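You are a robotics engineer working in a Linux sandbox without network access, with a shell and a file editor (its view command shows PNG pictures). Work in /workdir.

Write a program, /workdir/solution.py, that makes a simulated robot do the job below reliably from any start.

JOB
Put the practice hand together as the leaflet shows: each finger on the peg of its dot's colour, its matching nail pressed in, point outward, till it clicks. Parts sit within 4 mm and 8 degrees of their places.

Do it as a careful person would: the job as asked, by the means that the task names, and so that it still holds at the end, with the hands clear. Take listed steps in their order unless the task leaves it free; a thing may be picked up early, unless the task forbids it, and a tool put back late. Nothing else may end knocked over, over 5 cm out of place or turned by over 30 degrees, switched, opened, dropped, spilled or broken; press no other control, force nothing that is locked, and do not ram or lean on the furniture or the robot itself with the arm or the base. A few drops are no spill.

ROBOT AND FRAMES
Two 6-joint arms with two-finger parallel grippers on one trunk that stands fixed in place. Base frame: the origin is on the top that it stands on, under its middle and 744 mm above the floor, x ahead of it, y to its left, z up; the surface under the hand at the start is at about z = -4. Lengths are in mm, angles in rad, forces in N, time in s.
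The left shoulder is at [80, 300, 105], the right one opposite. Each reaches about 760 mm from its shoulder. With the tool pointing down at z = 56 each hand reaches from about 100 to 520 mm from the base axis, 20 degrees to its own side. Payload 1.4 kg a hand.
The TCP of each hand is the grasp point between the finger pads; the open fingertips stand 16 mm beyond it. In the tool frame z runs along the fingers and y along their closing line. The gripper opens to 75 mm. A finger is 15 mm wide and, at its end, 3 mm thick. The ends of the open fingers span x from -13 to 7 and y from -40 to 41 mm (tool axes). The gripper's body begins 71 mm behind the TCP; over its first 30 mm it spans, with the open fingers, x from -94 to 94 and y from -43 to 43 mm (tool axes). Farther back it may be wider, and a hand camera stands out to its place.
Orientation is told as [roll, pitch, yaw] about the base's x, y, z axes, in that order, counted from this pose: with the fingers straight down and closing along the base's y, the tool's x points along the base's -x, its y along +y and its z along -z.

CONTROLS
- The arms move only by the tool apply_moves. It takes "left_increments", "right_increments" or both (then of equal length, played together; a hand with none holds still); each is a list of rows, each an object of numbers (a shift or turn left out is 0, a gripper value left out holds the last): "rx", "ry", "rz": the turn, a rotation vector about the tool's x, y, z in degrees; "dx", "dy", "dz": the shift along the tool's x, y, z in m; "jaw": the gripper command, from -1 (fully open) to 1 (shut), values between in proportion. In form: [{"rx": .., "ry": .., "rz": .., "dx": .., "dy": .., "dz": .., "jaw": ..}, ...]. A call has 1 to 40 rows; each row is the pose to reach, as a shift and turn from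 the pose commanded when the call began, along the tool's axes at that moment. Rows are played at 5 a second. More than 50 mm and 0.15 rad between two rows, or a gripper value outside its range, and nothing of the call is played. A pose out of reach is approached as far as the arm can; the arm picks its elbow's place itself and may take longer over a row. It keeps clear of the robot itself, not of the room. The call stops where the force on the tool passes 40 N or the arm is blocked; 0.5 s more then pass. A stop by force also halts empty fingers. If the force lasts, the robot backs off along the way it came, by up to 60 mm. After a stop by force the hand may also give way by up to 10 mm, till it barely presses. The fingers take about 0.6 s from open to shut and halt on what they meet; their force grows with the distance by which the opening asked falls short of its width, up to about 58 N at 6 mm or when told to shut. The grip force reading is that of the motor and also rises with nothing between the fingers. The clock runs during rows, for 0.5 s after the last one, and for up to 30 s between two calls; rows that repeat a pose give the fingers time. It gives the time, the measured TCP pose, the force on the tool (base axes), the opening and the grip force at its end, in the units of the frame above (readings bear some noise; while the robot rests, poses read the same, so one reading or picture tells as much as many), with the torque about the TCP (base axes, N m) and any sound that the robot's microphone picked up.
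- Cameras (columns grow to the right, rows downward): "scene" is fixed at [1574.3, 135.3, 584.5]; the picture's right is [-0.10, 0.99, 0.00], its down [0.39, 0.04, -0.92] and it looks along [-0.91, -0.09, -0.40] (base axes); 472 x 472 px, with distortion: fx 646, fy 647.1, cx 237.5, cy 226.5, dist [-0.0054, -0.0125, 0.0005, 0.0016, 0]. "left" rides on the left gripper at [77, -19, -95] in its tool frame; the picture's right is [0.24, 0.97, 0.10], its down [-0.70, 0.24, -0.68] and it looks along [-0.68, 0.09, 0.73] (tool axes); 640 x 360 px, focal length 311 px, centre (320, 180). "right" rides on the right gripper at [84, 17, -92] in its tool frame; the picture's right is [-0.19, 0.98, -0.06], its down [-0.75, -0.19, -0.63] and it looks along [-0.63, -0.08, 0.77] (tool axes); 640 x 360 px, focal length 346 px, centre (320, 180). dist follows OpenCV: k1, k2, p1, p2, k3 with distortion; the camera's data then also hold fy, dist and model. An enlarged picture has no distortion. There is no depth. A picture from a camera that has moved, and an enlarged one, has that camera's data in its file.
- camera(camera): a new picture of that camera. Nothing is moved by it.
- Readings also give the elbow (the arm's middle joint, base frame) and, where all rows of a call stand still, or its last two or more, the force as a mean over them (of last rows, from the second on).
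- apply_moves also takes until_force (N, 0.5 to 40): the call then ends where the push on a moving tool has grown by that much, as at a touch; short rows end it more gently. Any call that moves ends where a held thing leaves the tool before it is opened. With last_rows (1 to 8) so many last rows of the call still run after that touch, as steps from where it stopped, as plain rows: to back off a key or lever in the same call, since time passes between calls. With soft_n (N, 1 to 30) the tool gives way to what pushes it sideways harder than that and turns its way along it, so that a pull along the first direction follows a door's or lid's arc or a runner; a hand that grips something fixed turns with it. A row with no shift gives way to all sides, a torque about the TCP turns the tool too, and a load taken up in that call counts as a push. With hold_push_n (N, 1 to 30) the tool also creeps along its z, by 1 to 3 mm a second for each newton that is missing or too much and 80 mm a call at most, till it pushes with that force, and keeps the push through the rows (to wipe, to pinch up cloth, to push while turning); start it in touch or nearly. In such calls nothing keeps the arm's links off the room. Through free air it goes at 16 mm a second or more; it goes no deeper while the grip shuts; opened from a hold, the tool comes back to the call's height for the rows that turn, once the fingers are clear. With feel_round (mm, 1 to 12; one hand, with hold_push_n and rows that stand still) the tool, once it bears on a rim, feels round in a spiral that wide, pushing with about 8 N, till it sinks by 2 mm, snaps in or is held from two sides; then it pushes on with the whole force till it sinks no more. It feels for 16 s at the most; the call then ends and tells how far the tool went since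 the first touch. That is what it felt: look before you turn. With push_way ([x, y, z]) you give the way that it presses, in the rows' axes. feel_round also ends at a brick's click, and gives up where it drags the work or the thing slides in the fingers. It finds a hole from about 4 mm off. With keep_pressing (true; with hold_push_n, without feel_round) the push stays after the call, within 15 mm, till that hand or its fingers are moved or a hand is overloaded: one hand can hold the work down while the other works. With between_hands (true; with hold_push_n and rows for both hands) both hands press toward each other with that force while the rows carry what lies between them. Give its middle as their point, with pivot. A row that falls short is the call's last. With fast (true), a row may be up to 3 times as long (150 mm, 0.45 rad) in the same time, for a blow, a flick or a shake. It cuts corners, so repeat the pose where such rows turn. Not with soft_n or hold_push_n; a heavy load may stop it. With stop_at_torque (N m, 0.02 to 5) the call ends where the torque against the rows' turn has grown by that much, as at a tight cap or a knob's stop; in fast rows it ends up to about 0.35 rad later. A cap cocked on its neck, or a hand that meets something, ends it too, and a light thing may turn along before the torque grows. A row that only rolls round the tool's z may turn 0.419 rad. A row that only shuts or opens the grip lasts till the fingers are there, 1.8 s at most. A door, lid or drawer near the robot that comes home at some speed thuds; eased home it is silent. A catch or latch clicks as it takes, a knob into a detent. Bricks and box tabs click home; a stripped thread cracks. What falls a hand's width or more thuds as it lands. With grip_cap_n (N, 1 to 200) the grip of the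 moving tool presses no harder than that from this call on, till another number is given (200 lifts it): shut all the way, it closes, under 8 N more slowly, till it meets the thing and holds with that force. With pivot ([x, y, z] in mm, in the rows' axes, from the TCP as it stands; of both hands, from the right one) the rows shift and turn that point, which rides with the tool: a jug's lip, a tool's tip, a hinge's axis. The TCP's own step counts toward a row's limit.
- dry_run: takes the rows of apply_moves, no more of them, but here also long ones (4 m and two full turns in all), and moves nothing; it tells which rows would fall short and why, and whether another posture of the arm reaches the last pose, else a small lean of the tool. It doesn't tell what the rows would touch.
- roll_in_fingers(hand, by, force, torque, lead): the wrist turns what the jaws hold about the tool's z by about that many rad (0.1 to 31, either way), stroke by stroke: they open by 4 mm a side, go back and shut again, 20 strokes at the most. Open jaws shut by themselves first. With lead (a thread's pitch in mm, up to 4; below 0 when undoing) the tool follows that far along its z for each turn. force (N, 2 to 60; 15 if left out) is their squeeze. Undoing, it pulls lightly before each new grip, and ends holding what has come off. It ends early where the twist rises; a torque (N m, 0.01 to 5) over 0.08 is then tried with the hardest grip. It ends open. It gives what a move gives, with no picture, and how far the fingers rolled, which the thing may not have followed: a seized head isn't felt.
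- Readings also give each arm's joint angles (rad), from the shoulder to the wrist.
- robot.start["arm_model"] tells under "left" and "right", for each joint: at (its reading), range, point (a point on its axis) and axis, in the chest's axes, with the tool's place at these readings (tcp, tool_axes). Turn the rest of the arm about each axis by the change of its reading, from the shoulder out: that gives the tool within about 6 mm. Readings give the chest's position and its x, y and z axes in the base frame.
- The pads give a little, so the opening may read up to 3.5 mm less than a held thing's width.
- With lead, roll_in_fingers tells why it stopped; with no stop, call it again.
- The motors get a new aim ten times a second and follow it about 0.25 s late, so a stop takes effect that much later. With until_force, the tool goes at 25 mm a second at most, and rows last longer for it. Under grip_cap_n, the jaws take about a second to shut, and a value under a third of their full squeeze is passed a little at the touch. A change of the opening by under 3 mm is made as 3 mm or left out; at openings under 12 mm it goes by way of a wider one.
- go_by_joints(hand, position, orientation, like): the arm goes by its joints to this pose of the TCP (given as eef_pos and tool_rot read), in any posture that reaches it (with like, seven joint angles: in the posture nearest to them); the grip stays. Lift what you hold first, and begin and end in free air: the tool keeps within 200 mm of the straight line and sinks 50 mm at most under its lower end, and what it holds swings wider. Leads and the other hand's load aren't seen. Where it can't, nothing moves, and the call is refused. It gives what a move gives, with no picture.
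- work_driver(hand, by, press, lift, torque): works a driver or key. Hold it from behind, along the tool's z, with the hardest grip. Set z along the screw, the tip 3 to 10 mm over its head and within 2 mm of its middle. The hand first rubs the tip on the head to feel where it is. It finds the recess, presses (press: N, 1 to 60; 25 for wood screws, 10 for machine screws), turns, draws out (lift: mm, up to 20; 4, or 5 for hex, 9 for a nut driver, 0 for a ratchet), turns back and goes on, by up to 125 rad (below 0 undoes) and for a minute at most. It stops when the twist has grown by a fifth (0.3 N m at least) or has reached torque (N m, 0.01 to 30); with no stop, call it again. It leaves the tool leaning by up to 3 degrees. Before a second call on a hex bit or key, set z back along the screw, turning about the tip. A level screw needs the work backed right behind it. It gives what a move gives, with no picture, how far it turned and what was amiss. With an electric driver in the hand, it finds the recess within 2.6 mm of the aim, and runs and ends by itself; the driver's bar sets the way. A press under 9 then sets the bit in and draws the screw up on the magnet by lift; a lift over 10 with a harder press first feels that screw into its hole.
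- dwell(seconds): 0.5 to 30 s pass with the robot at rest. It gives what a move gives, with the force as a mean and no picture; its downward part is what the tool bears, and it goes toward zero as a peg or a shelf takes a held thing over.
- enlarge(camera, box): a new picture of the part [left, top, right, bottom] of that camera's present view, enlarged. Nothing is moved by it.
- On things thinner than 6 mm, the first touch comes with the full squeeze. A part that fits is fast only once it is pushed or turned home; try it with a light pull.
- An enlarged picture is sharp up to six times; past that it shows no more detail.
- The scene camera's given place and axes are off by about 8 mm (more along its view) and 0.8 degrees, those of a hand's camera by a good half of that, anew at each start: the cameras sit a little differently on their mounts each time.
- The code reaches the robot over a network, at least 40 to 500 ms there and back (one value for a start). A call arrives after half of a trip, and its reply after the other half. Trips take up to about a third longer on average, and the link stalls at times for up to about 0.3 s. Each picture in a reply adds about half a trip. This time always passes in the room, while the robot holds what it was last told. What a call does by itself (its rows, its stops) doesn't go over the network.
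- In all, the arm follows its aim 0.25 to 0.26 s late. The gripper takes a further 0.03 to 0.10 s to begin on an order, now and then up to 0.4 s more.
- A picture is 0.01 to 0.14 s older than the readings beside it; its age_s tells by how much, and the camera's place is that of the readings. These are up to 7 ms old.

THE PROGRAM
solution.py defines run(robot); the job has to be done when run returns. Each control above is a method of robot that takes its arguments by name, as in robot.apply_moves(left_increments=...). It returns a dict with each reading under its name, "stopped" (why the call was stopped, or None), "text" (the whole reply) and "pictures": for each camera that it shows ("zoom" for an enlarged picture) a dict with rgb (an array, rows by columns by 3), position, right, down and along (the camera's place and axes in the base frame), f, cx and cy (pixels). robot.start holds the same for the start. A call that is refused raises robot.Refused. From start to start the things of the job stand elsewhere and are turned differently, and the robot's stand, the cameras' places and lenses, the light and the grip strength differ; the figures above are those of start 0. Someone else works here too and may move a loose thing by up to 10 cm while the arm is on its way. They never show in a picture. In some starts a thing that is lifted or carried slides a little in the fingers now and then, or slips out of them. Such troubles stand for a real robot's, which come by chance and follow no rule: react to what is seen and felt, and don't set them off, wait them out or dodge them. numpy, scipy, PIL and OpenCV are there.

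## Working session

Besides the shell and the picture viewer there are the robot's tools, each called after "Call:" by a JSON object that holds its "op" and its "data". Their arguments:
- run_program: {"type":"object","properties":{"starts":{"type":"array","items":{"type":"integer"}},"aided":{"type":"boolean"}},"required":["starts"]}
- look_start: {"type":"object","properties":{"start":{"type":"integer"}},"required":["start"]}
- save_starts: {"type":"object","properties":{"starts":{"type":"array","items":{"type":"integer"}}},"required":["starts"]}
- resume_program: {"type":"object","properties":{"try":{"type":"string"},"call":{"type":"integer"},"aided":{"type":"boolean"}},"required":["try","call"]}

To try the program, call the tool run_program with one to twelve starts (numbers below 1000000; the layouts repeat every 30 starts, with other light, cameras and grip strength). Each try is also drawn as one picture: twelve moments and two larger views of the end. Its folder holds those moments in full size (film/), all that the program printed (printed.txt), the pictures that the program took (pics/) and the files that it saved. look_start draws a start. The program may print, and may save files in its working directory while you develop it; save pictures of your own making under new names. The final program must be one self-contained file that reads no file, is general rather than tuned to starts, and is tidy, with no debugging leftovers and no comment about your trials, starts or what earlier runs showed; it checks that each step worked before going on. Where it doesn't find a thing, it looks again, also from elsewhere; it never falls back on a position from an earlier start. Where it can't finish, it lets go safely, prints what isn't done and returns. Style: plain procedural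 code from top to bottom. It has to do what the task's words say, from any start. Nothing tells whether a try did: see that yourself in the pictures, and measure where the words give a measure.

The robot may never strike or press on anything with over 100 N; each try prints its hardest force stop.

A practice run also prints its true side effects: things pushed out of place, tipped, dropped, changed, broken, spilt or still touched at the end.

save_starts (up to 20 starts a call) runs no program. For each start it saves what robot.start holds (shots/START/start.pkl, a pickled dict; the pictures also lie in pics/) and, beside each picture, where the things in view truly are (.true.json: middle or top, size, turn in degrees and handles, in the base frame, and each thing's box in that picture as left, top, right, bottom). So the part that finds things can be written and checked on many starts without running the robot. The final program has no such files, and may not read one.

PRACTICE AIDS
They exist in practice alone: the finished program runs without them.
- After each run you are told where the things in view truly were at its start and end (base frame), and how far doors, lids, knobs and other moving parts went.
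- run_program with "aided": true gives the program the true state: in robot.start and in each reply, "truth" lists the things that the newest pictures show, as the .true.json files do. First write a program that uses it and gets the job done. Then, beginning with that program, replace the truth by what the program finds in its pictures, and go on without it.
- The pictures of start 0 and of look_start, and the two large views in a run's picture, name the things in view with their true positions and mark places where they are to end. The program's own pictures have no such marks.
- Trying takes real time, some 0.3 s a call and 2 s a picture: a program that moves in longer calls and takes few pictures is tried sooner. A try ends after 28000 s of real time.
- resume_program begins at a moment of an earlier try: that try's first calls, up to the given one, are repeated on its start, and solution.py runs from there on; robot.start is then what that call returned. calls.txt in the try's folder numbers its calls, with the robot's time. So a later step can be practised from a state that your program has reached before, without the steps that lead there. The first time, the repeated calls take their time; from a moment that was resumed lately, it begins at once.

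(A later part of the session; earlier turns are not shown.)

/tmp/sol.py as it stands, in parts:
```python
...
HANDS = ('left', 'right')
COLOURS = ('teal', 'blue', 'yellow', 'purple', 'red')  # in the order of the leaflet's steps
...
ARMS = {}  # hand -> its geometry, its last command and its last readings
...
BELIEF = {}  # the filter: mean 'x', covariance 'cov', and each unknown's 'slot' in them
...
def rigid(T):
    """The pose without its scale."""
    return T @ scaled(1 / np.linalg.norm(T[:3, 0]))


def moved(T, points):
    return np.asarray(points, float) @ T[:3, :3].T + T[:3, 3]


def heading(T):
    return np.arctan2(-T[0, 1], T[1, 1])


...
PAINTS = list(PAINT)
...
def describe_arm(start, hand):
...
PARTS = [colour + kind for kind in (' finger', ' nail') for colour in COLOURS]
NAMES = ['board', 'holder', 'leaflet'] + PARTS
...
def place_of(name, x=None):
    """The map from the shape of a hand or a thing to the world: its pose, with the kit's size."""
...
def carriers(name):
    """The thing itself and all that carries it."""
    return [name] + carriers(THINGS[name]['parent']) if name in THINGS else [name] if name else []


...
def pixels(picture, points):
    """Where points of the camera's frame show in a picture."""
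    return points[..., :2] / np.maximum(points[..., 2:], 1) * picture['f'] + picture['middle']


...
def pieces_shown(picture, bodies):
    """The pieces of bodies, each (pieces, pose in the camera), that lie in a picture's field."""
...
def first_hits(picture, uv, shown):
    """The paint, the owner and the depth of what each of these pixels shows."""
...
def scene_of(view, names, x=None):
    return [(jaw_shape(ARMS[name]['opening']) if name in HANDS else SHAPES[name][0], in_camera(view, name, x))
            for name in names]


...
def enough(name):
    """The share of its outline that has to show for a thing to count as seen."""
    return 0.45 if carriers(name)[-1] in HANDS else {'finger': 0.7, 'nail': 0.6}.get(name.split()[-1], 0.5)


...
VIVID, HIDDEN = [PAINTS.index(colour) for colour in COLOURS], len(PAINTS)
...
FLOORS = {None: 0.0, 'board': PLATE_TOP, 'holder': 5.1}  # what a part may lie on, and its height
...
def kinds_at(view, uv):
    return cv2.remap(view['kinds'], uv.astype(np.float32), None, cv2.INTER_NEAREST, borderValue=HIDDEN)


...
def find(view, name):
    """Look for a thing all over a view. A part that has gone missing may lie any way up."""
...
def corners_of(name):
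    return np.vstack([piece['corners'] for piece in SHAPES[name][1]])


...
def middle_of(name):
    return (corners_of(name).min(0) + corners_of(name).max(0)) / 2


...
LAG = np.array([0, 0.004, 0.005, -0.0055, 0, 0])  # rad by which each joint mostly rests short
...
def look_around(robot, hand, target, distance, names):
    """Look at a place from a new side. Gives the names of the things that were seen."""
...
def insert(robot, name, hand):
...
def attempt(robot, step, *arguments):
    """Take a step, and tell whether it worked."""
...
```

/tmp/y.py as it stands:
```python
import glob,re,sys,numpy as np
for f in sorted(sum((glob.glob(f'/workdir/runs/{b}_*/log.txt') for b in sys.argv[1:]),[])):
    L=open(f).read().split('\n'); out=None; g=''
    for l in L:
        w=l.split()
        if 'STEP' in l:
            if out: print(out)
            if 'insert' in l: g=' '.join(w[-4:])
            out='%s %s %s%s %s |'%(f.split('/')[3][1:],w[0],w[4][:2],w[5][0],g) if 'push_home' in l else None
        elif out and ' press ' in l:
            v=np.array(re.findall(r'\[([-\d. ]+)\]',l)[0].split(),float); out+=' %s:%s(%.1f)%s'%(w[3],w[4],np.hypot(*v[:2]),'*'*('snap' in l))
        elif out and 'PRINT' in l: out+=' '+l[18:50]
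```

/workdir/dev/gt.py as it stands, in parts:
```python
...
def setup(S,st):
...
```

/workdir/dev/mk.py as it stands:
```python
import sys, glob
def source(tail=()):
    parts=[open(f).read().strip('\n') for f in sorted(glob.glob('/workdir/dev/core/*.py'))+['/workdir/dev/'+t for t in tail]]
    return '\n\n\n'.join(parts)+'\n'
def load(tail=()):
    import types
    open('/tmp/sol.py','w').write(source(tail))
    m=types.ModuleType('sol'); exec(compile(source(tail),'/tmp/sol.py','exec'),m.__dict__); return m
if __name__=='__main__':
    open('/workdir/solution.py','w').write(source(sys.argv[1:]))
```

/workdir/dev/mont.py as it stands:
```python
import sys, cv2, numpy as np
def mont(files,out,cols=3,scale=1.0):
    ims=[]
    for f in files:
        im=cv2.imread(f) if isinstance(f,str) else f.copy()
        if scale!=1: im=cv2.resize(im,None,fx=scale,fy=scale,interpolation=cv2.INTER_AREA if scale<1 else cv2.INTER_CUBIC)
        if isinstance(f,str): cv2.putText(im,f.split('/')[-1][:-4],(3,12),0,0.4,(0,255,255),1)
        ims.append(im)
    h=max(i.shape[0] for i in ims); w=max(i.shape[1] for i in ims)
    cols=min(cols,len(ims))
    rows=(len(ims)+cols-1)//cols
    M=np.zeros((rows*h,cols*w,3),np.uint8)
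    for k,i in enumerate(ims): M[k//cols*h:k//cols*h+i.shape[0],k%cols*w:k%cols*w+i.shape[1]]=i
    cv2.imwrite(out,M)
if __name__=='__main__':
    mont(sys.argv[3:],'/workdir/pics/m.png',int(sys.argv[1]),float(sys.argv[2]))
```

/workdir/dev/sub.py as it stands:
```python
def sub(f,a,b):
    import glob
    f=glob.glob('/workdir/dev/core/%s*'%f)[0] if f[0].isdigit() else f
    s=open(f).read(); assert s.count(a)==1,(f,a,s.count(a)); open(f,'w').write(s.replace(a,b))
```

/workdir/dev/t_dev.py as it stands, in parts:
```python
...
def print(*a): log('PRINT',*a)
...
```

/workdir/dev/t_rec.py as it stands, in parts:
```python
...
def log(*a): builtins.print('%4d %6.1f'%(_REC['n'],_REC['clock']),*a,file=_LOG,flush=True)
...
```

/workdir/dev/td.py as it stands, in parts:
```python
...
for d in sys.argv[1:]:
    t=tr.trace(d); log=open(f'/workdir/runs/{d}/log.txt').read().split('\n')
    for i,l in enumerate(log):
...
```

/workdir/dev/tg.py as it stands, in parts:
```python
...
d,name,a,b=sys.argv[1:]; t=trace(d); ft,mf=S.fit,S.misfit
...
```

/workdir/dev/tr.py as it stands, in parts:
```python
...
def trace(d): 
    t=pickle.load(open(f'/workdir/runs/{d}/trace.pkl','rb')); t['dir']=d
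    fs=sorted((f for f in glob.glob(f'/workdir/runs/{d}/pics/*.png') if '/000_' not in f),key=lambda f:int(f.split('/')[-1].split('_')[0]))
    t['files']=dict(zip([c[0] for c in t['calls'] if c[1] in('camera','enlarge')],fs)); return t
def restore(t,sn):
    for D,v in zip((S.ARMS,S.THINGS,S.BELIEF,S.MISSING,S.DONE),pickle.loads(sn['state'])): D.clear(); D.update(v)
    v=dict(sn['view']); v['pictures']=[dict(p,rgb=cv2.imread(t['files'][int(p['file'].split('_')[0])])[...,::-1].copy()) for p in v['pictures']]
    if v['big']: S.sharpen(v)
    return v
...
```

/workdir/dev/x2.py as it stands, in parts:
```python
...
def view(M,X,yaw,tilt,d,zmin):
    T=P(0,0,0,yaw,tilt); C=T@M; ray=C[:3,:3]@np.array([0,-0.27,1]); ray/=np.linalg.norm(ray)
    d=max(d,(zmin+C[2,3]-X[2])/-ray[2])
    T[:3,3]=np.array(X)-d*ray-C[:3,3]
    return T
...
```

```bash
cd /workdir/dev; grep -n "def enough" -A8 core/40_outline.py; grep -n "enough(" core/*.py; cat tq.py; cat t_rec.py t_dev.py; cat tp.sh; ls; ls /workdir; ls /workdir/tries 2>/dev/null | tail -12
```

```text
203:def enough(name):
204-    """The share of its outline that has to show for a thing to count as seen."""
205-    return 0.45 if carriers(name)[-1] in HANDS else {'finger': 0.7, 'nail': 0.6}.get(name.split()[-1], 0.5)
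206-
207-
208-def measure(view, names, least=None):
209-    """Update the belief by those of the things that a view confirms, and give their names."""
210-    names = list(names)
211-    while names:
core/40_outline.py:203:def enough(name):
core/40_outline.py:213:        unseen = [name for name in shares if shares[name] < (least or enough(name))]
core/45_search.py:233:        if share > max(enough(name), best[0] + wrong + 0.01) and not another:
core/80_work.py:76:        if not measure(close_view(robot, hand, outline_of(name)), [name], least=min(enough(name), 0.55)):
# outcome of tilted grips
import glob,pickle,sys,numpy as np,mk
S=mk.load(); R={}
for f in sorted(sum((glob.glob(f'/workdir/runs/{b}_*/trace.pkl') for b in sys.argv[1:]),[])):
    t=pickle.load(open(f,'rb')); L=open(f.replace('trace.pkl','log.txt')).read().split('\n'); P=[s for s in t['snaps'] if s['kind']=='plan']; I=[i for i,l in enumerate(L) if 'STEP' in l]+[len(L)]
    for s,i,j in zip(P,I,I[1:]):
        if s['args'][0]!='pick': continue
        _,n,h,g=s['args']; side,skew,pitch=(int(round(np.degrees(np.arcsin(abs(v))))) for v in (g[2,1],g[1,1],g[1,2])); pr=[l for l in L[i:j] if 'PRINT' in l]
        low=S.moved(g,S.jaw_cuts(15)[:,0])[...,2].min(1).max()
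        o='ok' if not pr else 'MISS' if 'missed' in pr[0] else 'slip' if 'left the tool' in pr[0] else 'noshow' if 'does not show' in pr[0] else None
        if o and (side>5 or skew>20 or pitch>35): R.setdefault((n.split()[1],side,skew,pitch//20*20,round(low)),[]).append(o+('' if o=='ok' and side<25 else f.split('/')[3][9:]))
for k in sorted(R): print(k,' '.join(R[k]))
import pickle, time, traceback
_REC=dict(n=0,truth={},calls=[],snaps=[],clock=0)
_LOG=open('log.txt','w')
np.set_printoptions(precision=2,suppress=True,linewidth=220)
import builtins
def log(*a): builtins.print('%4d %6.1f'%(_REC['n'],_REC['clock']),*a,file=_LOG,flush=True)
class _Rec:
    def __init__(s,r):
        s.r=r; s.start=r.start; s.Refused=r.Refused
        for t in r.start.get('truth',[]): _REC['truth'][t['name']]=dict(t,n=0)
    def __getattr__(s,k):
        def call(**kw):
            if _REC['n']>_REC.get('limit',1400): raise KeyError('dev limit')
            _REC['n']+=1; r=getattr(s.r,k)(**kw); _REC['clock']=r.get('clock',_REC['clock'])
            for t in r.get('truth') or []: _REC['truth'][t['name']]=dict(t,n=_REC['n'])
            for c,p in r.get('pictures',{}).items(): p['file']='%03d_%s.png'%(_REC['n'],c)
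            _REC['calls'].append((_REC['n'],k,kw,{a:b for a,b in r.items() if a!='pictures'}))
            extra=[l for l in r['text'].split('\n') if k in('apply_moves','dwell','go_by_joints') and l.strip() and not l.startswith(('left','right','clock','chest','head','stops so'))]
            if extra or r['stopped']: log('TEXT',extra,r['stopped'])
            return r
        return call
_develop,_sharpen,_measure,_find,_fit,_play=develop,sharpen,measure,find,fit,play
def develop(p): return dict(_develop(p),file=p.get('file'))
def _strip(ps): return [{k:v for k,v in p.items() if k!='rgb'} for p in ps]
def sharpen(v): v['tiles']=_strip(v['pictures']); return _sharpen(v)
def _snap(kind,v,args):
    _REC['snaps'].append(dict(n=_REC['n'],kind=kind,args=args,truth=dict(_REC['truth']),state=pickle.dumps((ARMS,THINGS,BELIEF,MISSING,DONE)),
        view=dict(hand=v['hand'],pictures=v.get('tiles') or _strip(v['pictures']),big='tiles' in v)))
def d6(T): return untwist(T)*[1,1,1,57.3,57.3,57.3]
def fit(*a,**k):
    r=_fit(*a,**k); _REC['sh']={**_REC.get('sh',{}),**r[2]}; return r
def _sh(): return ' '.join('%s:%d'%(n[:2]+n.split()[-1][0],100*s) for n,s in _REC['sh'].items())
def measure(v,names,*a,**k):
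    _snap('measure',v,(list(names),a,k)); _REC['sh']={}; n=list(names)[0]; C=camera_pose(v); P=local_pose(n) if n in THINGS else None
    r=_measure(v,names,*a,**k)
    if 'tiles' not in v or _REC['sh']: log('  measure',v['hand'][0],_sh(),'' if n in r else 'NOT '+n,'cam',d6(np.linalg.inv(C)@camera_pose(v))[:3].round(1),'' if P is None else d6(np.linalg.inv(P)@local_pose(n)).round(1))
    return r
def find(v,name,*a,**k):
    _snap('find',v,name); _REC['sh']={}; r=_find(v,name,*a,**k)
    if r or _REC['sh']: log('  find',v['hand'][0],name,r,_sh(),(THINGS[name]['parent'],d6(rigid(place_of(name))).round()) if r else '')
    return r
def play(robot,hand,postures,*a,**k):
    try: return _play(robot,hand,postures,*a,**k)
    finally:
        if _REC['calls']: _REC['calls'][-1][3].update(hand=hand,cmd=postures[-1],q=ARMS[hand]['q'],tool=place_of(hand))
def _save():
    pickle.dump({k:_REC[k] for k in('calls','snaps')},open('trace.pkl','wb'))
_close_in,_press,_run,_print,_choose=close_in,press,run,print,choose
def print(*a): log('PRINT',*a)
def err(hand,goal,h=0):
    T=place_of(hand); return (moved(T,(0,0,14))-moved(goal,(0,0,14))-h).round(1),d6(np.linalg.inv(goal)@T)[3:].round(1)
def close_in(robot,hand,goal,heights,*w):
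    n=_REC['n']; a=ARMS[hand]; h=heights[-1]
    try: _close_in(robot,hand,goal,heights,*w)
    finally: log('  lower %.1f'%h,'+%d'%(_REC['n']-n-len(heights)),*err(hand,goal,h*unit(a['way_out'])),'lag',((a['command']-a['q'])*1000).round())
def press(robot,hand,goal,place,force):
    z=_press(robot,hand,goal,place,force); r=_REC['calls'][-1][3]; n=held_by(hand)
    log('  press',force,'%.1f'%z[2],*err(hand,goal),'F',r.get(hand+'_wrist_force'),r[hand+'_grip_width'],r.get('heard') or '','rel',d6(np.linalg.inv(seat_pose(n))@rigid(place_of(n))).round(1) if n else ''); return z
def _g(g): return '%s p%d r%d k%d %s'%(moved(g,(0,0,JAW_TIP)).round(1),np.degrees(np.arcsin(np.clip(g[1,2],-1,1))),np.degrees(np.arctan2(g[0,2],-g[2,2])),np.degrees(g[1,1]),'rt'[int(g[1,0]<0)])
def choose(v,name,*a):
    if held_by(v['hand'])!=name: return _choose(v,name,*a)
    _snap('choose',v,name); r=_choose(v,name,*a); log('  choose',name,r,_g(grip_on(name))); return r
def _wrap(k,show):
    f=globals()[k]
    def g(robot,*a):
        _REC['snaps'].append(dict(n=_REC['n'],kind='plan',args=(k,)+a,state=pickle.dumps((ARMS,THINGS,BELIEF,MISSING,DONE))))
        log('STEP',k,*show(*a)); return f(robot,*a)
    globals()[k]=g
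_wrap('pick',lambda n,h,g:(n,h,_g(g),THINGS[n]['parent']))
_wrap('insert',lambda n,h:(n,h,_g(grip_on(n))))
_wrap('push_home',lambda n,h,g:(n,h,seat_error(n)))
_wrap('set_down',lambda n,h,s:(n,h,_g(grip_on(n)),d6(s).round()))
_wrap('hand_over',lambda n,h,c,s:(n,h,_g(grip_on(n)),'->',_g(c),s[:3,3].round()))
_wrap('look_for',lambda n:(n,MISSING[n]))
_wrap('inspect',lambda:())
_confirm=confirm
def confirm(robot,hand,name):
    _confirm(robot,hand,name); log('SEATED',name,d6(np.linalg.inv(seat_of(name)[1])@local_pose(name)).round(1),clicks())
def run(robot):
    t=time.time()
    try: _run(_Rec(robot))
    except Exception: log('CRASH',traceback.format_exc()); _print('CRASH')
    log('END %.0f s'%(time.time()-t)); _print(len(DONE),'done',_REC['n'],'calls %.0f s'%(time.time()-t)); _save()
export OMP_NUM_THREADS=1; (python3 dev/smoke.py ${A:-$(seq 0 14)} > /tmp/a.txt 2>&1 & sleep 1; python3 dev/smoke.py ${B:-$(seq 15 29)} > /tmp/b.txt 2>&1; wait); cat /tmp/a.txt /tmp/b.txt
C10.pkl
C7.pkl
K10.pkl
L.sh
P.pkl
calls.py
core
core_v1
core_v2
core_v3
core_v4
edge.py
fake.py
gt.py
ident.py
k.py
kin.py
leaf.pkl
mk.py
mont.py
off.py
ortho.py
palm.npy
pl.py
plot.py
pr.py
shapes.py
smoke.py
sub.py
sum.sh
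t.py
t_dev.py
t_drag.py
t_drop.py
t_ins.py
t_rec.py
t_survey.py
t_top.py
tb.py
tc.py
tc2.py
tcov.py
td.py
tf.py
tg.py
th.py
tk.py
tk2.py
tl.py
tm.py
tm2.py
tn.py
tn2.py
tp.py
tp.sh
tq.py
tr.py
ts.py
tv.py
viz.py
x0.py
x1.py
x2.py
dev
pics
runs
shots
solution.py
start0
```

```bash
cd /workdir/dev; cat gt.py | head -40; cat smoke.py; cat ts.py; cat tcov.py
```

```text
import numpy as np, pickle
from plot import truth
import off
def names(S): return {'board':'practice hand board','holder':'nail holder','leaflet':'leaflet',**{c+' finger':off.FN[c] for c in S.COLOURS},**{c+' nail':c+' false nail' for c in S.COLOURS}}
STAND = {'teal': (-23.42, -69.93), 'blue': (23.42, 38.12), 'yellow': (-23.42, 74.14),'purple': (23.42, -33.95), 'red': (-23.42, 2.1)}
def setup(S,st):
    s=pickle.load(open(f'/workdir/shots/{st}/start.pkl','rb')); S.begin_belief(); T=truth(st); sc=off.scale_of(T)
    if st==12: T['leaflet']=dict(centre=[578,-234,139],yaw=-91,size=[440,200,270],foot_top_z=[0,270])
    for h,o in zip(S.HANDS,(.2,-.2)):
        r=np.array([o,-.25,.95,1.55,0,0]); S.ARMS[h]=dict(S.describe_arm(s,h),rest=r,q=r,command=r,opening=18,way_out=None,halted=False)
    S.BELIEF['x'][S.BELIEF['slot']['size']]=sc-1,(max(T['leaflet']['size'])/420-1 if 'leaflet' in T else 0); S.BELIEF['floor']=0
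    for n,tn in names(S).items():
        if tn in T and 'nail' not in n:
            P=off.tpose(T[tn]); P[2,3]=0
            if 'finger' in n: P=P@S.at(0,(S.FINGER[n.split()[0]][0]/2-12)*sc)
            S.put(n,None,P,[0]*6)
    for c in S.COLOURS: S.put(c+' nail','holder',S.at(*STAND[c],13.3),[0]*6)
    S.BELIEF['table']=[p for n in S.THINGS for p in S.moved(S.place_of(n),S.corners_of(n))[:,:2]]
# whole run on a fake robot: perfect joints, vision stubbed. TUMBLE=1 lays the parts out in odd lies
import mk,gt,time,sys,os,numpy as np
from fake import Fake
for st in map(int,sys.argv[1:]):
    os.makedirs(f'/tmp/smoke/{st}',exist_ok=True); os.chdir(f'/tmp/smoke/{st}')
    S=mk.load(['t_rec.py','t_dev.py']); F=Fake(S,st); t=time.time(); S._REC['limit']=3000
    def wake(robot):
        gt.setup(S,st)
        for h,a in S.ARMS.items(): F.T[h]=S.skeleton(a,a['q'])[0]; F.w[h]=18; a['lag']=S.LAG*0
        S.MISSING.clear(); S.LAG=S.LAG*0
        for k,n in enumerate(S.PARTS):
            if n not in S.THINGS: S.put(n,*S.seat_of(n),[0]*6)
            elif os.environ.get('TUMBLE'):
                L=S.lies(n,None); T=S.rigid(S.place_of(n))
                if 'nail' in n: T=S.free_spot(n,np.eye(4),[(S.HANDS[k%2],next(S.grips(n))[1])])
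                S.put(n,None,T@L[1+k%(len(L)-1)],[0]*6)
    S.raise_arms=wake; S.survey=lambda r:None
    S._measure=lambda v,names,*a,**k:list(names)
    S._find=lambda v,n,*a,**k:n in S.THINGS
    S._choose=lambda *a:True; S.sharpen=lambda v:v
    S.overview=lambda r,h:dict(S.take_view(r,h),kinds=np.zeros((360,640),np.uint8))
    S._snap=lambda *a:None; S.doubt_of=lambda *a:2
    sj=S.set_jaws
    S.set_jaws=lambda r,h,o,**k:sj(r,h,o or 13,**k)
    pr=S._press
    def press(r,h,g,p,f):
        z=pr(r,h,g,p,f)
        if f==18: S.SOUNDS.append('snap')
        if f<=3: pr(r,h,g,p,0)
        return np.zeros(3)
    S._press=press; S.PATIENCE=14
    S._print=lambda *a:None
    S.run(F)
    L=open('log.txt').read().split('\n'); o={}
    for w in [l.split() for l in L if 'STEP' in l and 'inspect' not in l]:
        k=w[4][0]+w[5][0]; o[k]=o.get(k,'')+{'pick':w[6][0].upper(),'hand_over':'h','look_for':'?','push_home':'v'}.get(w[3],'')
    print(st,' '.join('%-3s'%v for v in o.values()),F.calls,'%.0fs'%(time.time()-t),list(dict.fromkeys(l[18:70] for l in L if 'PRINT' in l and 'together' not in l)),flush=True)
    if any('CRASH' in l for l in L): print('\n'.join(L[-14:]))
# replay the survey views of runs through the present finder
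from tr import *
import sys,time
TR={'board':'practice hand board','holder':'nail holder','leaflet':'leaflet','teal finger':'practice middle finger','blue finger':'practice ring finger','yellow finger':'practice index finger','purple finger':'practice little finger','red finger':'practice thumb'}
for d in sys.argv[1:]:
    t=trace(d); end=next(s['n'] for s in t['snaps'] if s['kind']=='plan'); t0=time.time()
    sns={s['n']:s for s in t['snaps'][::-1] if s['n']<=end and s['kind']!='plan'}; state=None; out=[]
    truth=sns[max(sns)]['truth']
    for n in sorted(sns):
        sn=sns[n]; big=sn['view']['big']; v=restore(t,dict(sn,view=dict(sn['view'],big=False)))
        if state is None: S.begin_belief()
        else:
            for D,x in zip((S.THINGS,S.BELIEF,S.MISSING),pickle.loads(state)): D.clear(); D.update(x)
        h=v['hand']; S.restart(S.BELIEF['slot'][h][S.WOBBLE],S.WOBBLE_SPREAD)
        if big or S.ARMS[h]['opening']>70: j=S.measure(dict(v,pictures=v['pictures'][:1]),[h])
        if big:
            S.travel=S.set_jaws=S.vantage=lambda *a:None; S.overview=lambda r,h:S.sharpen(v)
            seen=S.look_around(None,h,(0,0,0),0,S.NAMES[:8]); s=h[0]+('' if j else '!')+':'
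            for k in seen:
                T=truth.get(TR[k]); e=np.linalg.norm(S.moved(S.place_of(k),S.middle_of(k))[:2]-np.array(T['centre'])[:2]) if T else 0
                s+=(k[0].upper() if ' ' not in k else k[0])+('(%d)'%e if e>25 else '')
            out.append(s)
        state=pickle.dumps((S.THINGS,S.BELIEF,S.MISSING))
    print(d[-2:],' '.join(out),[k for k in S.NAMES[:8] if k in S.MISSING],'%.0fs'%(time.time()-t0),[S.unknowns(h)[S.LENS][:3].round().tolist() for h in S.HANDS],flush=True)
# geometric coverage of the survey
import sys,glob,types,numpy as np,gt,pickle
src='\n\n'.join(open(f).read() for f in sorted(glob.glob(f'/workdir/dev/{sys.argv[1]}/*.py'))); S=types.ModuleType('s'); exec(src,S.__dict__)
out=[]
for st in range(*map(int,sys.argv[2:])):
    gt.setup(S,st); TH=dict(S.THINGS); P={n:S.place_of(n) for n in TH}; S.begin_belief(); start=pickle.load(open(f'/workdir/shots/{st}/start.pkl','rb')); N=[0]
    def travel(r,h,q): S.ARMS[h]['q']=q; o=S.ARMS[S.other_hand(h)]; o['q']=o['rest']
    def overview(r,h):
        v=dict(hand=h,pictures=[S.develop(start['pictures'][h])]); v['kinds']=S.blot_out(v,np.zeros((360,640),np.uint8),S.HANDS,S.KIND)
        if not S.BELIEF['floor']: raise StopIteration
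        N[0]+=1; return v
    def vis(v,n):
        if n not in P: return False
        c=S.corners_of(n); pts=np.array(S.MARKS['leaflet']+[S.on_leaflet(-150,160),S.on_leaflet(150,160)]) if n=='leaflet' else np.linspace(c.min(0),c.max(0),9)*[0 if 'finger' in n else 1,1,0]+[0,0,15]
        if n in('board','holder'): pts=np.vstack([pts,pts*[-1,1,1]])
        seen=S.moved(np.linalg.inv(S.camera_pose(v))@P[n],pts); ok=(S.kinds_at(v,S.pixels(v['pictures'][0],seen)[None])[0]!=S.HIDDEN)&(np.linalg.norm(seen,axis=1)<(750 if 'finger' in n else 950))
        return ok.mean()>.74 and (ok[-2:].all() or 'finger' not in n) and S.CHANCE.random()<.9
    def find(v,n):
        if vis(v,n): S.THINGS[n]=TH[n]; return True
    S.travel,S.overview,S.find,S.set_jaws=travel,overview,find,lambda *a:None; S.doubt_of=lambda *a:99
    for n in S.NAMES[:8]:
        if n not in TH: S.put(n,None,S.at(2000),[0]*6)
    try: S.survey(None)
    except (StopIteration,RuntimeError): pass
    m=([n for n in S.NAMES[:8] if n not in S.THINGS]+list(S.THINGS)[-1:])[0]; out.append('%d%s'%(N[0],'!'*(m not in S.THINGS))+('(%s %d,%d)'%(m[:2],*P[m][:2,3]) if N[0]>9 else ''))
print(sys.argv[1],' '.join(out))
```

```bash
cd /workdir/dev; cat > /tmp/lf.py <<'E'
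import sys; sys.path.insert(0,'/workdir/dev')
import mk,gt,numpy as np
S=mk.load()
for st in range(30):
    gt.setup(S,st)
    if 'leaflet' not in S.THINGS: print(st,'none'); continue
    T=S.place_of('leaflet'); x,y=T[:2,3]; yaw=S.heading(T)
    far=max((np.min([np.linalg.norm(S.place_of(c+' finger')[:2,3]-S.ARMS[h]['foot'][:2]) for h in S.HANDS]),c) for c in S.COLOURS if c+' finger' in S.THINGS)
    print(st,round(x),round(y),round(np.degrees(yaw)),'%.2f'%np.sin(np.arctan2(y,x)-yaw),' origin y in leaflet %.0f'%S.moved(np.linalg.inv(T),(0,0,0))[1],'far %.0f %s'%far)
E
python3 /tmp/lf.py
```

```text
0 444 -374 175 0.58  origin y in leaflet -349 far 698 teal
1 584 -81 -88 0.99  origin y in leaflet -602 far 298 teal
2 648 17 -91 1.00  origin y in leaflet -652 far 409 purple
3 424 -371 173 0.56  origin y in leaflet -339 far 621 purple
4 639 7 -90 1.00  origin y in leaflet -624 far 423 purple
5 623 -174 -96 0.99  origin y in leaflet -670 far 505 teal
6 636 -15 -96 1.00  origin y in leaflet -589 far 386 red
7 619 14 -97 0.99  origin y in leaflet -617 far 397 purple
8 654 -74 -86 0.98  origin y in leaflet -685 far 549 teal
9 584 -56 -92 1.00  origin y in leaflet -542 far 384 purple
10 587 97 -44 0.80  origin y in leaflet -508 far 342 teal
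11 661 -27 -95 1.00  origin y in leaflet -655 far 492 purple
12 578 -234 -91 0.93  origin y in leaflet -556 far 442 teal
13 636 -52 -89 1.00  origin y in leaflet -677 far 434 red
14 576 64 -79 1.00  origin y in leaflet -558 far 332 purple
15 651 44 -91 1.00  origin y in leaflet -650 far 512 blue
16 638 -188 -85 0.93  origin y in leaflet -609 far 463 teal
17 613 24 -87 1.00  origin y in leaflet -638 far 387 purple
18 640 80 -84 1.00  origin y in leaflet -614 far 434 blue
19 581 6 -95 1.00  origin y in leaflet -607 far 416 purple
20 574 37 -84 1.00  origin y in leaflet -550 far 387 yellow
21 666 37 -84 1.00  origin y in leaflet -668 far 444 teal
22 637 -9 -88 1.00  origin y in leaflet -671 far 391 yellow
23 556 91 -88 0.99  origin y in leaflet -603 far 237 blue
24 671 -70 -90 0.99  origin y in leaflet -721 far 364 red
25 610 -21 -89 1.00  origin y in leaflet -651 far 354 teal
26 635 153 -90 0.97  origin y in leaflet -589 far 393 blue
27 362 -384 174 0.65  origin y in leaflet -352 far 655 teal
28 492 -115 -131 0.88  origin y in leaflet -481 far 514 red
29 634 -48 -89 1.00  origin y in leaflet -642 far 425 teal
```

```bash
cd /workdir/dev; cat sub.py; cat > /tmp/ns.py <<'E'
import glob,re,collections,numpy as np
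R=collections.defaultdict(list)
for f in sorted(glob.glob('/workdir/runs/02[1-3]_*/log.txt')):
    step=None;L=open(f).read().split('\n')
    for i,l in enumerate(L):
        w=l.split()
        if 'STEP' in l: step=w[3]; nm=(w[4][:2]+w[5][0]) if len(w)>5 else None; k=0
        if ' measure ' in l and step:
            sh=dict(re.findall(r'(\w{3}):(\d+)',l)); k+=1
            if step=='inspect':
                R['inspect']+=[int(v) for a,v in sh.items() if a[2]=='n']
            elif nm and nm[2]=='n' and nm in sh and step in('pick','insert','push_home'): R[step,k].append(int(sh[nm]))
for k,v in R.items(): print(k,len(v),sorted(v)[:14],np.median(v))
E
python3 /tmp/ns.py; python3 /tmp/y.py 023 | tail -20
```

```text
def sub(f,a,b):
    import glob
    f=glob.glob('/workdir/dev/core/%s*'%f)[0] if f[0].isdigit() else f
    s=open(f).read(); assert s.count(a)==1,(f,a,s.count(a)); open(f,'w').write(s.replace(a,b))
('pick', 1) 188 [3, 5, 5, 5, 6, 8, 8, 9, 11, 25, 28, 41, 50, 81] 99.0
('pick', 2) 175 [76, 78, 78, 80, 82, 83, 84, 88, 89, 89, 89, 89, 90, 90] 99.0
('pick', 3) 144 [57, 59, 61, 61, 62, 62, 67, 70, 70, 70, 71, 73, 75, 75] 94.0
('insert', 1) 111 [0, 51, 55, 56, 57, 60, 61, 61, 61, 66, 67, 67, 70, 73] 93.0
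('insert', 2) 109 [52, 53, 53, 55, 56, 62, 63, 67, 68, 69, 71, 71, 72, 72] 93.0
('insert', 3) 106 [38, 49, 49, 56, 62, 64, 66, 67, 68, 69, 69, 70, 70, 70] 90.0
('insert', 4) 101 [0, 9, 44, 51, 52, 78, 80, 80, 89, 89, 89, 90, 90, 90] 95.0
('push_home', 1) 13 [82, 84, 91, 92, 92, 93, 95, 96, 96, 97, 97, 98, 100] 95.0
('push_home', 2) 13 [74, 81, 82, 90, 90, 92, 93, 93, 96, 96, 96, 98, 98] 93.0
inspect 99 [60, 68, 70, 81, 82, 82, 83, 84, 85, 85, 86, 86, 86, 88] 94.0
23_start108 631 pun p0 r-11 k0 t | 0:0.5(0.6) 4:0.1(0.4) 11:-0.3(0.4) 18:-1.2(0.4) 24:-2.6(0.6)* 1:-0.7(0.6)
23_start97 364 ten p0 r11 k0 r | 0:1.7(1.1) 4:0.9(1.0) 11:-0.2(1.6) 18:-2.0(1.6)* 1:0.5(1.1)
```

```bash
cd /workdir/dev; python3 - <<'E'
from sub import sub
sub('40',"""0.45 if carriers(name)[-1] in HANDS else {'finger': 0.7, 'nail': 0.6}.get(name.split()[-1], 0.5)""",
"""0.45 if carriers(name)[-1] in HANDS else 0.7 if name in PARTS else 0.5""")
sub('80',"least=min(enough(name), 0.55)","least=min(enough(name), 0.6)")
sub('45',"""                    spots.append([x, y, FLOORS[parent] * size, yaw, size])
""","""                    if name != 'leaflet' or np.sin(np.arctan2(y, x) - yaw) > 0.3:  # it faces the robot
                        spots.append([x, y, FLOORS[parent] * size, yaw, size])
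""")
sub('45','''    """How much of a part shows the wrong colour. A finger that has rolled over has to show whole."""''',
'''    """How much of a part shows the wrong colour. A finger has to show its own dot or, rolled over, show whole."""''')
sub('45',"""    seen, colour = kinds_at(view, uv).ravel(), PAINTS.index(name.split()[0])
    wrong = ((paint == colour) != (seen == colour)) * (5 if name.endswith('finger') else 2)
    wrong += 10 * (np.isin(seen, VIVID) & (seen != colour))
    wrong[seen == HIDDEN] = 4 * (name.endswith('finger') and rigid(place_of(name, x))[2, 2] < 0.8)
    return wrong[owner == 0].sum() / max(((owner == 0) & (seen != HIDDEN)).sum(), 1)
""","""    seen, colour, finger = kinds_at(view, uv).ravel()[owner == 0], PAINTS.index(name.split()[0]), 'finger' in name
    own, foreign = seen == colour, np.isin(seen, VIVID) & (seen != colour)
    wrong = (own != (paint[owner == 0] == colour)) * (5 if finger else 2) + 10 * foreign
    wrong[seen == HIDDEN] = 4 * (finger and rigid(place_of(name, x))[2, 2] < 0.8)
    return wrong.sum() / max((seen != HIDDEN).sum(), 1) + (finger and foreign.sum() > own.sum() + 10)
""")
sub('70',"""            seen.append(name)
""","""            seen.append(name)
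            ARMS[hand]['sightings'] += 1
""")
sub('70',"""    wanted, sightings = NAMES[:-len(COLOURS)], dict.fromkeys(HANDS, 0)
""","""    wanted = NAMES[:-len(COLOURS)]
""")
sub('70',"if sightings[hand] < 4 or","if ARMS[hand]['sightings'] < 4 or")
sub('70',"sightings[hand] += len(look_around(robot, hand, target, 520, wanted))","attempt(robot, look_around, hand, target, 520, wanted)")
sub('70',"        look_around(robot, hand, place_of('board')[:3, 3], distance, wanted)","        attempt(robot, look_around, hand, place_of('board')[:3, 3], distance, wanted)")
sub('55',"""        ARMS[hand] = dict(describe_arm(start, hand), rest=rest, command=rest, lag=LAG, way_out=None, halted=False)
""","""        ARMS[hand] = describe_arm(start, hand)
        ARMS[hand].update(rest=rest, command=rest, lag=LAG, way_out=None, halted=False, sightings=0)
""")
E
cat tr.py | head -40; cat tg.py
```

```text
import mk,pickle,cv2,glob,numpy as np,viz
from mont import mont
np.set_printoptions(precision=2,suppress=True,linewidth=200)
S=mk.load()
def trace(d): 
    t=pickle.load(open(f'/workdir/runs/{d}/trace.pkl','rb')); t['dir']=d
    fs=sorted((f for f in glob.glob(f'/workdir/runs/{d}/pics/*.png') if '/000_' not in f),key=lambda f:int(f.split('/')[-1].split('_')[0]))
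    t['files']=dict(zip([c[0] for c in t['calls'] if c[1] in('camera','enlarge')],fs)); return t
def restore(t,sn):
    for D,v in zip((S.ARMS,S.THINGS,S.BELIEF,S.MISSING,S.DONE),pickle.loads(sn['state'])): D.clear(); D.update(v)
    v=dict(sn['view']); v['pictures']=[dict(p,rgb=cv2.imread(t['files'][int(p['file'].split('_')[0])])[...,::-1].copy()) for p in v['pictures']]
    if v['big']: S.sharpen(v)
    return v
def snap(t,n,k=0): return [s for s in t['snaps'] if s['n']==n and s['kind']!='plan'][k]
if __name__=='__main__':
    import sys; t=trace(sys.argv[1]); ims=[]
    for n in map(int,sys.argv[3:]):
        sn=snap(t,n); v=restore(t,sn)
        if v['big']: ims.append(cv2.resize(viz.overlay(S,v,list(S.THINGS)),(640,360),interpolation=cv2.INTER_AREA)); continue
        names,a,k=sn['args']; print(n,S.measure(v,names,*a,**k)); ims+=[viz.overlay(S,v,names,j) for j in range(len(v['pictures']))]
    mont(ims,'/workdir/pics/m.png',2 if len(ims)<5 else 4,float(sys.argv[2]))
# replay all finds of one part: tg.py RUN name from to
import sys,time,numpy as np
from tr import *
d,name,a,b=sys.argv[1:]; t=trace(d); ft,mf=S.fit,S.misfit
for sn in t['snaps']:
    if sn['kind']!='find' or sn['args']!=name or not int(a)<=sn['n']<=int(b): continue
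    v=restore(t,sn); F=[]; t0=time.time()
    def fit(*a): r=ft(*a); T=S.rigid(S.place_of(name,r[0])); F.append([r[2].get(name,0),0,np.degrees(S.heading(T)),np.degrees(np.arcsin(T[2,1])),np.degrees(np.arctan2(-T[2,0],T[2,2]))]); return r
    def misfit(*a): r=mf(*a); F[-1][1]=r; return r
    S.fit,S.misfit=fit,misfit; r=S.find(v,name); F.sort(key=lambda f:f[1]-f[0])
    print(sn['n'],int(r),S.moved(S.place_of(name),S.middle_of(name)).round() if r else '','%.0fs'%(time.time()-t0),' | '.join('%d-%d y%d p%d r%d'%(100*f[0],100*f[1],*f[2:]) for f in F[:4]))
```

```bash
cd /workdir/dev; nproc; cat > ti.py <<'E'
# replay first finds of fingers: own / foreign counts
import sys,numpy as np,glob,off
from tr import *
mf=S.misfit
for d in sys.argv[1:]:
    t=trace(d); out=[]; cache={}
    L=open(f'/workdir/runs/{d}/log.txt').read().split('\n')
    for sn in t['snaps']:
        if sn['kind']!='find' or 'finger' not in sn['args']: continue
        name=sn['args']
        if not any(l.split()[:1]==[str(sn['n'])] and ' find ' in l and name+' True' in l for l in L): continue
        v=restore(t,sn); F=[]
        def misfit(*a): r=mf(*a); F.append(r); return r
        S.misfit=misfit; r=S.find(v,name); T=sn['truth'].get(off.FN[name.split()[0]])
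        e=np.linalg.norm(S.moved(S.place_of(name),S.middle_of(name))[:2]-np.array(T['centre'])[:2]) if T and r else -1
        out.append('%s%s%s'%(name[:2],'' if r else '!%d:%s'%(sn['n'],np.round(F,2)),'(%d)'%e if e>25 else ''))
    print(d,' '.join(out),flush=True)
E
export OMP_NUM_THREADS=1; R=($(ls ../runs | grep ^023_)); (python3 ti.py ${R[@]:0:5} > /tmp/a.txt 2>&1 & python3 ti.py ${R[@]:5} > /tmp/b.txt 2>&1; wait); cat /tmp/a.txt /tmp/b.txt
```

```text
2
023_start100 bl ye pu ye te re
023_start102 te bl(37) ye pu(181) re bl bl te pu bl te bl
023_start103 te bl ye!19:[0.2  0.36] pu re bl pu
023_start106 te bl ye pu re te te pu
023_start108 ye re te bl re pu pu
023_start113 te ye pu re te bl!104:[] re re re re re re re re re re re
023_start115 te bl pu re te ye bl
023_start116 te bl pu re ye
023_start90 bl ye pu re te bl te pu re te te te te te te te te te te
023_start97 te bl ye pu re bl
```

```bash
cd /workdir/dev; grep -n "find . purple finger True" ../runs/023_start102/log.txt; cat tf.py; cat tk2.py
```

```text
8:  20   18.6   find l purple finger True puf:27 (None, array([ 418., -162.,    0.,    0.,    0., -180.]))
30:  69   78.2   find l purple finger True puf:39 (None, array([ 331.,   14.,    0.,   -0.,   -0., -113.]))
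# debug one find: tf.py RUN:n:name ...
import sys,numpy as np
from tr import *
np.set_printoptions(precision=2,suppress=True,linewidth=200)
bs,ft,bl,mf=S.best_spot,S.fit,S.blobs,S.misfit
for a in sys.argv[1:]:
    d,n,name=a.split(':'); t=trace(d); n=int(n)
    sn=[s for s in t['snaps'] if s['n']==n and s['kind']=='find' and s['args']==name][0]; v=restore(t,sn); B=[];F=[]
    def best_spot(*a): r=bs(*a); B.append(r); return r
    def fit(*a): r=ft(*a); T=S.place_of(name,r[0]); F.append('%d@%d,%d,%d'%(100*r[2].get(name,0),*T[:2,3],np.degrees(S.heading(T)))); return r
    def misfit(*a): r=mf(*a); F[-1]+=' m%.2f'%r; return r
    S.best_spot,S.fit,S.misfit=best_spot,fit,misfit; sz=S.unknowns('size'); r=S.find(v,name)
    print(a,r,'size',sz,'cam',S.camera_pose(v)[:3,3].round(),len(B),['%.2f@%d,%d,%d'%(s,p[0],p[1],np.degrees(p[3])) for p,s in sorted(B,key=lambda b:-b[1])[:4]],F[:6])
# crops with kinds: tk2.py RUN:n:x:y:width ...
import sys,cv2,numpy as np
from tr import *
ims=[]; pal=np.array(list(S.PAINT.values())+[(0,0,0)],np.uint8)
for a in sys.argv[1:]:
    d,n,x,y,w=a.split(':'); t=trace(d); n=int(n)
    sn=[s for s in t['snaps'] if s['n']==n and s['kind']!='plan' and s['view']['big']][0]; v=restore(t,sn); p=v['pictures'][0]
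    c=S.moved(np.linalg.inv(S.camera_pose(v)),np.r_[float(x),float(y),10]); uv=S.pixels(p,c); z=280/(float(w)*p['f']/c[2])
    M=np.c_[z*np.eye(2),140-z*uv]
    ims+=[np.vstack([cv2.warpAffine(i,M,(280,280),flags=cv2.INTER_NEAREST) for i in (p['rgb'],pal[v['kinds']])])]
cv2.imwrite('/workdir/pics/m.png',np.hstack(ims)[...,::-1])
```

```bash
cd /workdir/dev; python3 tf.py "023_start102:20:purple finger" "023_start103:19:yellow finger"; grep -n "find . blue finger True" ../runs/023_start102/log.txt | head -2; grep -n "find . yellow finger True" ../runs/023_start103/log.txt | head -1; python3 tk2.py 023_start102:20:418:-140:140 023_start102:20:418:-162:50
```

```text
023_start102:20:purple finger True size [-0.02  0.  ] cam [310. 209. 465.] 18 ['0.65@417,-159,181', '0.60@916,-941,208', '0.32@256,111,237', '0.32@473,57,265'] ['82@418,-162,-179 m0.22', '27@416,-111,3 m0.49', '41@916,-945,-153 m0.14', '35@896,-905,24 m0.25']
023_start103:19:yellow finger True size [0. 0.] cam [249.  76. 464.] 9 ['0.92@393,214,90', '0.33@355,115,239', '0.32@118,47,37', '0.32@172,-44,81'] ['100@394,214,92 m0.03', '37@451,216,-89 m0.29']
6:  20   18.6   find l blue finger True blf:15 (None, array([ 400., -144.,    0.,   -0.,   -0., -180.]))
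13:  32   34.7   find l blue finger True blf:13 (None, array([ 424., -161.,    0.,    0.,   -0., -178.]))
7:  19   15.2   find l yellow finger True yef:5 (None, array([395., 215.,  -0.,   0.,   0.,  93.]))
```

View /workdir/pics/m.png

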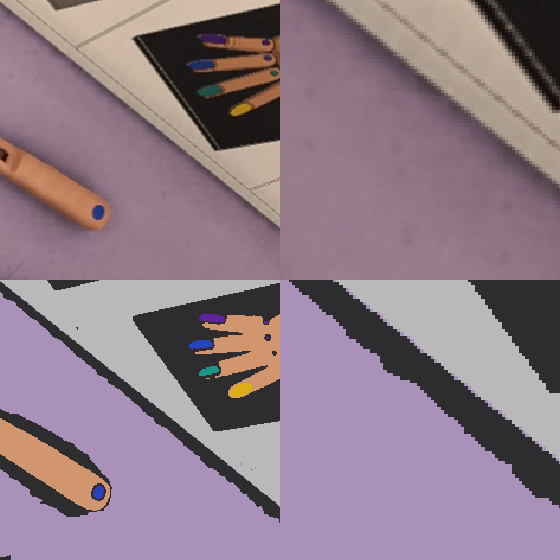

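```bash
cd /workdir/dev; cat > ti2.py <<'E'
import sys,numpy as np,off
from tr import *
mf=S.misfit
def counts(view,name,x):
    picture, bodies = view['pictures'][0], S.scene_of(view, dict.fromkeys([name, *S.THINGS]), x)
    corners = S.pixels(picture, S.moved(bodies[0][1], S.corners_of(name)))
    uv = np.stack(np.meshgrid(*np.linspace(corners.min(0), corners.max(0), 90).T), -1)
    paint, owner, _ = S.first_hits(picture, uv.reshape(-1, 2), S.pieces_shown(picture, bodies))
    seen=S.kinds_at(view, uv).ravel()[owner == 0]; c=S.PAINTS.index(name.split()[0])
    return (paint[owner==0]==c).sum(),(seen==c).sum(),(np.isin(seen,S.VIVID)&(seen!=c)).sum()
for d in sys.argv[1:]:
    t=trace(d); out=[]
    L=open(f'/workdir/runs/{d}/log.txt').read().split('\n')
    for sn in t['snaps']:
        if sn['kind']!='find' or 'finger' not in sn['args'] or sn['n']>110: continue
        name=sn['args']
        if not any(l.split()[:1]==[str(sn['n'])] and ' find ' in l and name+' True' in l for l in L): continue
        v=restore(t,sn); r=S.find(v,name)
        out.append(name[:2]+('%d/%d/%d'%counts(v,name,S.BELIEF['x']) if r else '-'))
    print(d,' '.join(out),flush=True)
E
export OMP_NUM_THREADS=1; R=($(ls ../runs | grep ^023_)); (python3 ti2.py ${R[@]:0:5} > /tmp/a.txt 2>&1 & python3 ti2.py ${R[@]:5} > /tmp/b.txt 2>&1; wait); cat /tmp/a.txt /tmp/b.txt
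```

```text
023_start100 bl184/150/0 ye99/118/0 pu183/152/0 ye70/78/0 te231/170/0 re159/135/0
023_start102 te87/63/0 bl101/56/14 ye123/125/0 pu20/0/0 re152/137/0 bl225/154/19 bl189/147/11 te174/112/0 pu160/136/0 bl121/75/21 te83/57/0
023_start103 te116/65/0 bl92/58/2 ye- pu197/138/0 re151/140/0 bl206/136/3 pu194/150/0
023_start106 te212/157/0 bl118/89/3 ye118/112/0 pu227/207/0 re140/103/0
023_start108 ye133/139/0 re160/124/0 te85/52/0 bl111/81/4 re206/162/0
023_start113 te83/66/0 ye220/247/0 pu283/204/0 re237/149/0 te132/62/2 bl-
023_start115 te88/60/0 bl238/170/2 pu303/208/0 re183/116/0 te95/73/0 ye200/227/0 bl90/67/1
023_start116 te192/151/0 bl107/81/0 pu281/248/0 re169/160/0 ye-
023_start90 bl111/64/0 ye223/228/0 pu213/112/0 re230/161/0 te91/63/0 bl101/82/0
023_start97 te85/69/0 bl276/230/3 ye131/149/0 pu172/152/0 re155/132/0 bl216/158/2
```

```bash
cd /workdir/dev; python3 - <<'E'
from sub import sub
sub('45',"""    wrong[seen == HIDDEN] = 4 * (finger and rigid(place_of(name, x))[2, 2] < 0.8)
    return wrong.sum() / max((seen != HIDDEN).sum(), 1) + (finger and foreign.sum() > own.sum() + 10)
""","""    upright = rigid(place_of(name, x))[2, 2] > 0.8
    wrong[seen == HIDDEN] = 4 * (finger and not upright)
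    return wrong.sum() / max((seen != HIDDEN).sum(), 1) + (finger and upright and own.sum() < foreign.sum() + 20)
""")
E
python3 tf.py "023_start102:20:purple finger"; for i in 1 2 3 4 5 6 7 8; do echo "023_start103:19:yellow finger"; done | xargs -d '\n' python3 tf.py | cut -c30-260
```

```text
023_start102:20:purple finger False size [-0.02  0.  ] cam [310. 209. 466.] 18 ['0.65@417,-159,181', '0.60@916,-941,208', '0.32@256,111,237', '0.32@473,57,265'] ['82@418,-162,-179 m1.22', '27@416,-111,3 m1.49', '41@916,-945,-153 m0.14', '35@896,-905,24 m1.25']
 False size [0. 0.] cam [249.  76. 464.] 9 ['0.68@570,73,104', '0.33@355,115,240', '0.32@118,47,39', '0.31@437,218,276'] ['19@571,71,108 m0.19', '5@628,94,-68 m0.35']
 True size [0. 0.] cam [249.  76. 464.] 9 ['0.96@393,214,93', '0.69@569,73,102', '0.33@355,115,239', '0.32@117,48,39'] ['100@394,215,92 m0.03', '35@451,217,-89 m0.29', '15@571,75,100 m0.21', '5@624,90,-72 m0.35']
 True size [0. 0.] cam [249.  76. 464.] 9 ['0.96@394,215,91', '0.71@569,73,99', '0.33@356,115,240', '0.32@117,49,35'] ['100@394,215,92 m0.03', '37@451,216,-89 m0.27', '15@571,75,100 m0.21', '5@625,87,-76 m0.36']
 True size [0. 0.] cam [249.  76. 464.] 9 ['0.90@393,214,98', '0.81@563,-48,95', '0.68@569,75,98', '0.33@354,115,240'] ['100@394,215,92 m0.03', '37@451,217,-89 m0.28', '18@564,-49,101 m0.16', '9@621,-40,-78 m0.46', '15@571,75,100 m
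 True size [0. 0.] cam [249.  76. 464.] 9 ['0.97@393,214,94', '0.68@570,73,97', '0.33@356,114,238', '0.32@156,1,219'] ['100@394,215,92 m0.03', '35@451,217,-89 m0.28', '14@571,75,99 m0.21', '3@626,80,-83 m0.37']
 True size [0. 0.] cam [249.  76. 464.] 9 ['0.95@393,214,93', '0.68@569,75,95', '0.32@126,39,37', '0.32@354,116,239'] ['100@394,215,92 m0.03', '37@451,217,-89 m0.29', '15@571,75,99 m0.21', '6@625,85,-78 m0.37']
 False size [0. 0.] cam [249.  76. 464.] 9 ['0.64@570,74,98', '0.33@355,115,241', '0.32@366,212,93', '0.32@118,49,37'] ['15@571,75,100 m0.21', '4@625,86,-78 m0.37']
 True size [0. 0.] cam [249.  76. 464.] 9 ['0.94@393,214,95', '0.67@569,73,97', '0.33@355,115,239', '0.33@119,47,39'] ['100@394,215,92 m0.03', '37@451,217,-89 m0.28', '15@571,75,100 m0.21', '4@626,78,-85 m0.36']
```

```bash
cd /workdir/dev; cat > /tmp/pn.py <<'E'
import glob,sys,re
for f in sorted(sum((glob.glob(f'/workdir/runs/{b}_*/log.txt') for b in sys.argv[1:]),[])):
    cur=None
    for l in open(f):
        w=l.split()
        if 'STEP' in l or 'END' in l:
            if cur: print(cur)
            cur=f.split('/')[3][9:]+' '+w[4][:2]+' '+' '.join(w[-4:])+' |' if len(w)>5 and w[3]=='insert' and w[5]=='nail' else None
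        elif cur and w[2]=='press': cur+=' %s:%s%s'%(w[3],w[4],'*' if 'snap' in l else 'P' if 'pop' in l else '')
E
python3 /tmp/pn.py 023
```

```text
100 te p-7 r0 k0 r | 0:5.4 4:3.4 11:1.4 18:-3.1* 1:-0.1
100 bl p-7 r0 k-1 r | 0:4.5 4:3.2 11:0.6 18:-3.2* 1:-0.4
100 ye p0 r0 k0 r | 0:4.5 4:3.3 11:0.4 18:-3.8* 1:-0.5
100 pu p-7 r0 k0 r | 0:4.7 4:3.1 11:0.8 18:-3.3* 1:-0.5
100 re p0 r-1 k0 r | 0:4.2 4:3.2 11:1.8 18:-1.8* 1:0.1
103 te p0 r-1 k0 t | 0:4.7 4:3.5 11:2.3 18:1.4 24:-4.0* 1:-0.8
103 bl p0 r0 k0 t | 0:4.9 4:4.3 11:1.6 18:-2.1* 1:0.4
103 ye p0 r0 k0 t | 0:4.9 4:3.7 11:1.5 18:-2.2* 1:-0.1
103 pu p0 r0 k0 t | 0:5.1 4:4.3 11:2.1 18:0.2 24:-4.2* 1:0.4
103 re p-8 r-1 k0 t | 0:5.2 4:4.0 11:2.2 18:-2.4* 1:0.6
106 te p0 r0 k0 r | 0:3.0 4:-0.3 11:-1.1 18:-1.9 24:-2.9* 1:4.9P
108 te p0 r0 k0 t | 0:1.4 4:0.7 11:-0.3 18:-2.4* 1:0.4
108 bl p7 r0 k0 t | 0:0.9 4:0.4 11:-0.8 18:-2.2 24:-4.1* 1:-0.3
108 ye p0 r-3 k0 t | 0:2.1 4:0.8 11:-1.2* 1:0.5
108 pu p0 r-11 k0 t | 0:1.8 4:0.1 11:-1.5 18:-3.0 24:-5.0 1:1.0
108 re p8 r0 k1 t | 0:2.0 4:1.0 11:0.1 18:-1.1 24:-3.0* 1:0.4
115 te p0 r0 k0 t | 0:1.9 4:0.7 11:-0.3 18:-2.3* 1:0.3
115 bl p0 r0 k0 t | 0:3.2 4:0.1 11:-1.1 18:-3.1* 1:-0.5
115 ye p0 r0 k0 t | 0:0.9 4:0.5 11:-0.5 18:-1.8 24:-3.2* 1:-0.1
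115 pu p0 r0 k0 t | 0:0.7 4:-0.2 11:-2.6* 1:-0.8
115 re p0 r0 k0 t | 0:1.1 4:0.1 11:-1.8* 1:0.1
116 te p7 r0 k0 t | 0:1.0 4:0.7 11:-0.1 18:-2.0* 1:-0.1
116 bl p0 r-12 k0 t | 0:2.0 4:1.1 11:-0.7 18:-2.6 24:-6.0* 1:1.1
116 ye p7 r4 k0 t | 0:3.4 4:0.4 11:-1.0 18:-2.3 24:-4.2* 1:-0.0
116 pu p15 r0 k0 t | 0:1.3 4:0.6 11:-0.2 18:-2.0* 1:0.2
116 re p8 r-2 k0 t | 0:2.0 4:1.0 11:-0.4 18:-1.4 24:-3.3* 1:0.5
97 te p0 r11 k0 r | 0:4.9 4:2.4 11:-0.9 18:-2.7 24:-3.9 1:1.4
97 bl p-15 r-1 k0 t | 0:5.7 4:3.5 11:0.4 18:-4.0* 1:0.3
97 ye p-8 r0 k0 r | 0:4.3 4:3.3 11:-0.9* 1:-0.4
97 pu p0 r0 k0 t | 0:4.7 4:2.7 11:0.0 18:-3.3* 1:-0.5
97 re p0 r0 k0 r | 0:4.6 4:3.5 11:1.9 18:0.7 24:-2.5* 1:-0.5
```

```bash
cd /workdir/dev; sed -i "s/w\[5\]=='nail'/w[5]==__import__('os').environ.get('K','nail')/" /tmp/pn.py; K=finger python3 /tmp/pn.py 022 023 | grep " 18:"; K=finger python3 /tmp/pn.py 022 023 | wc -l
```

```text
92
```

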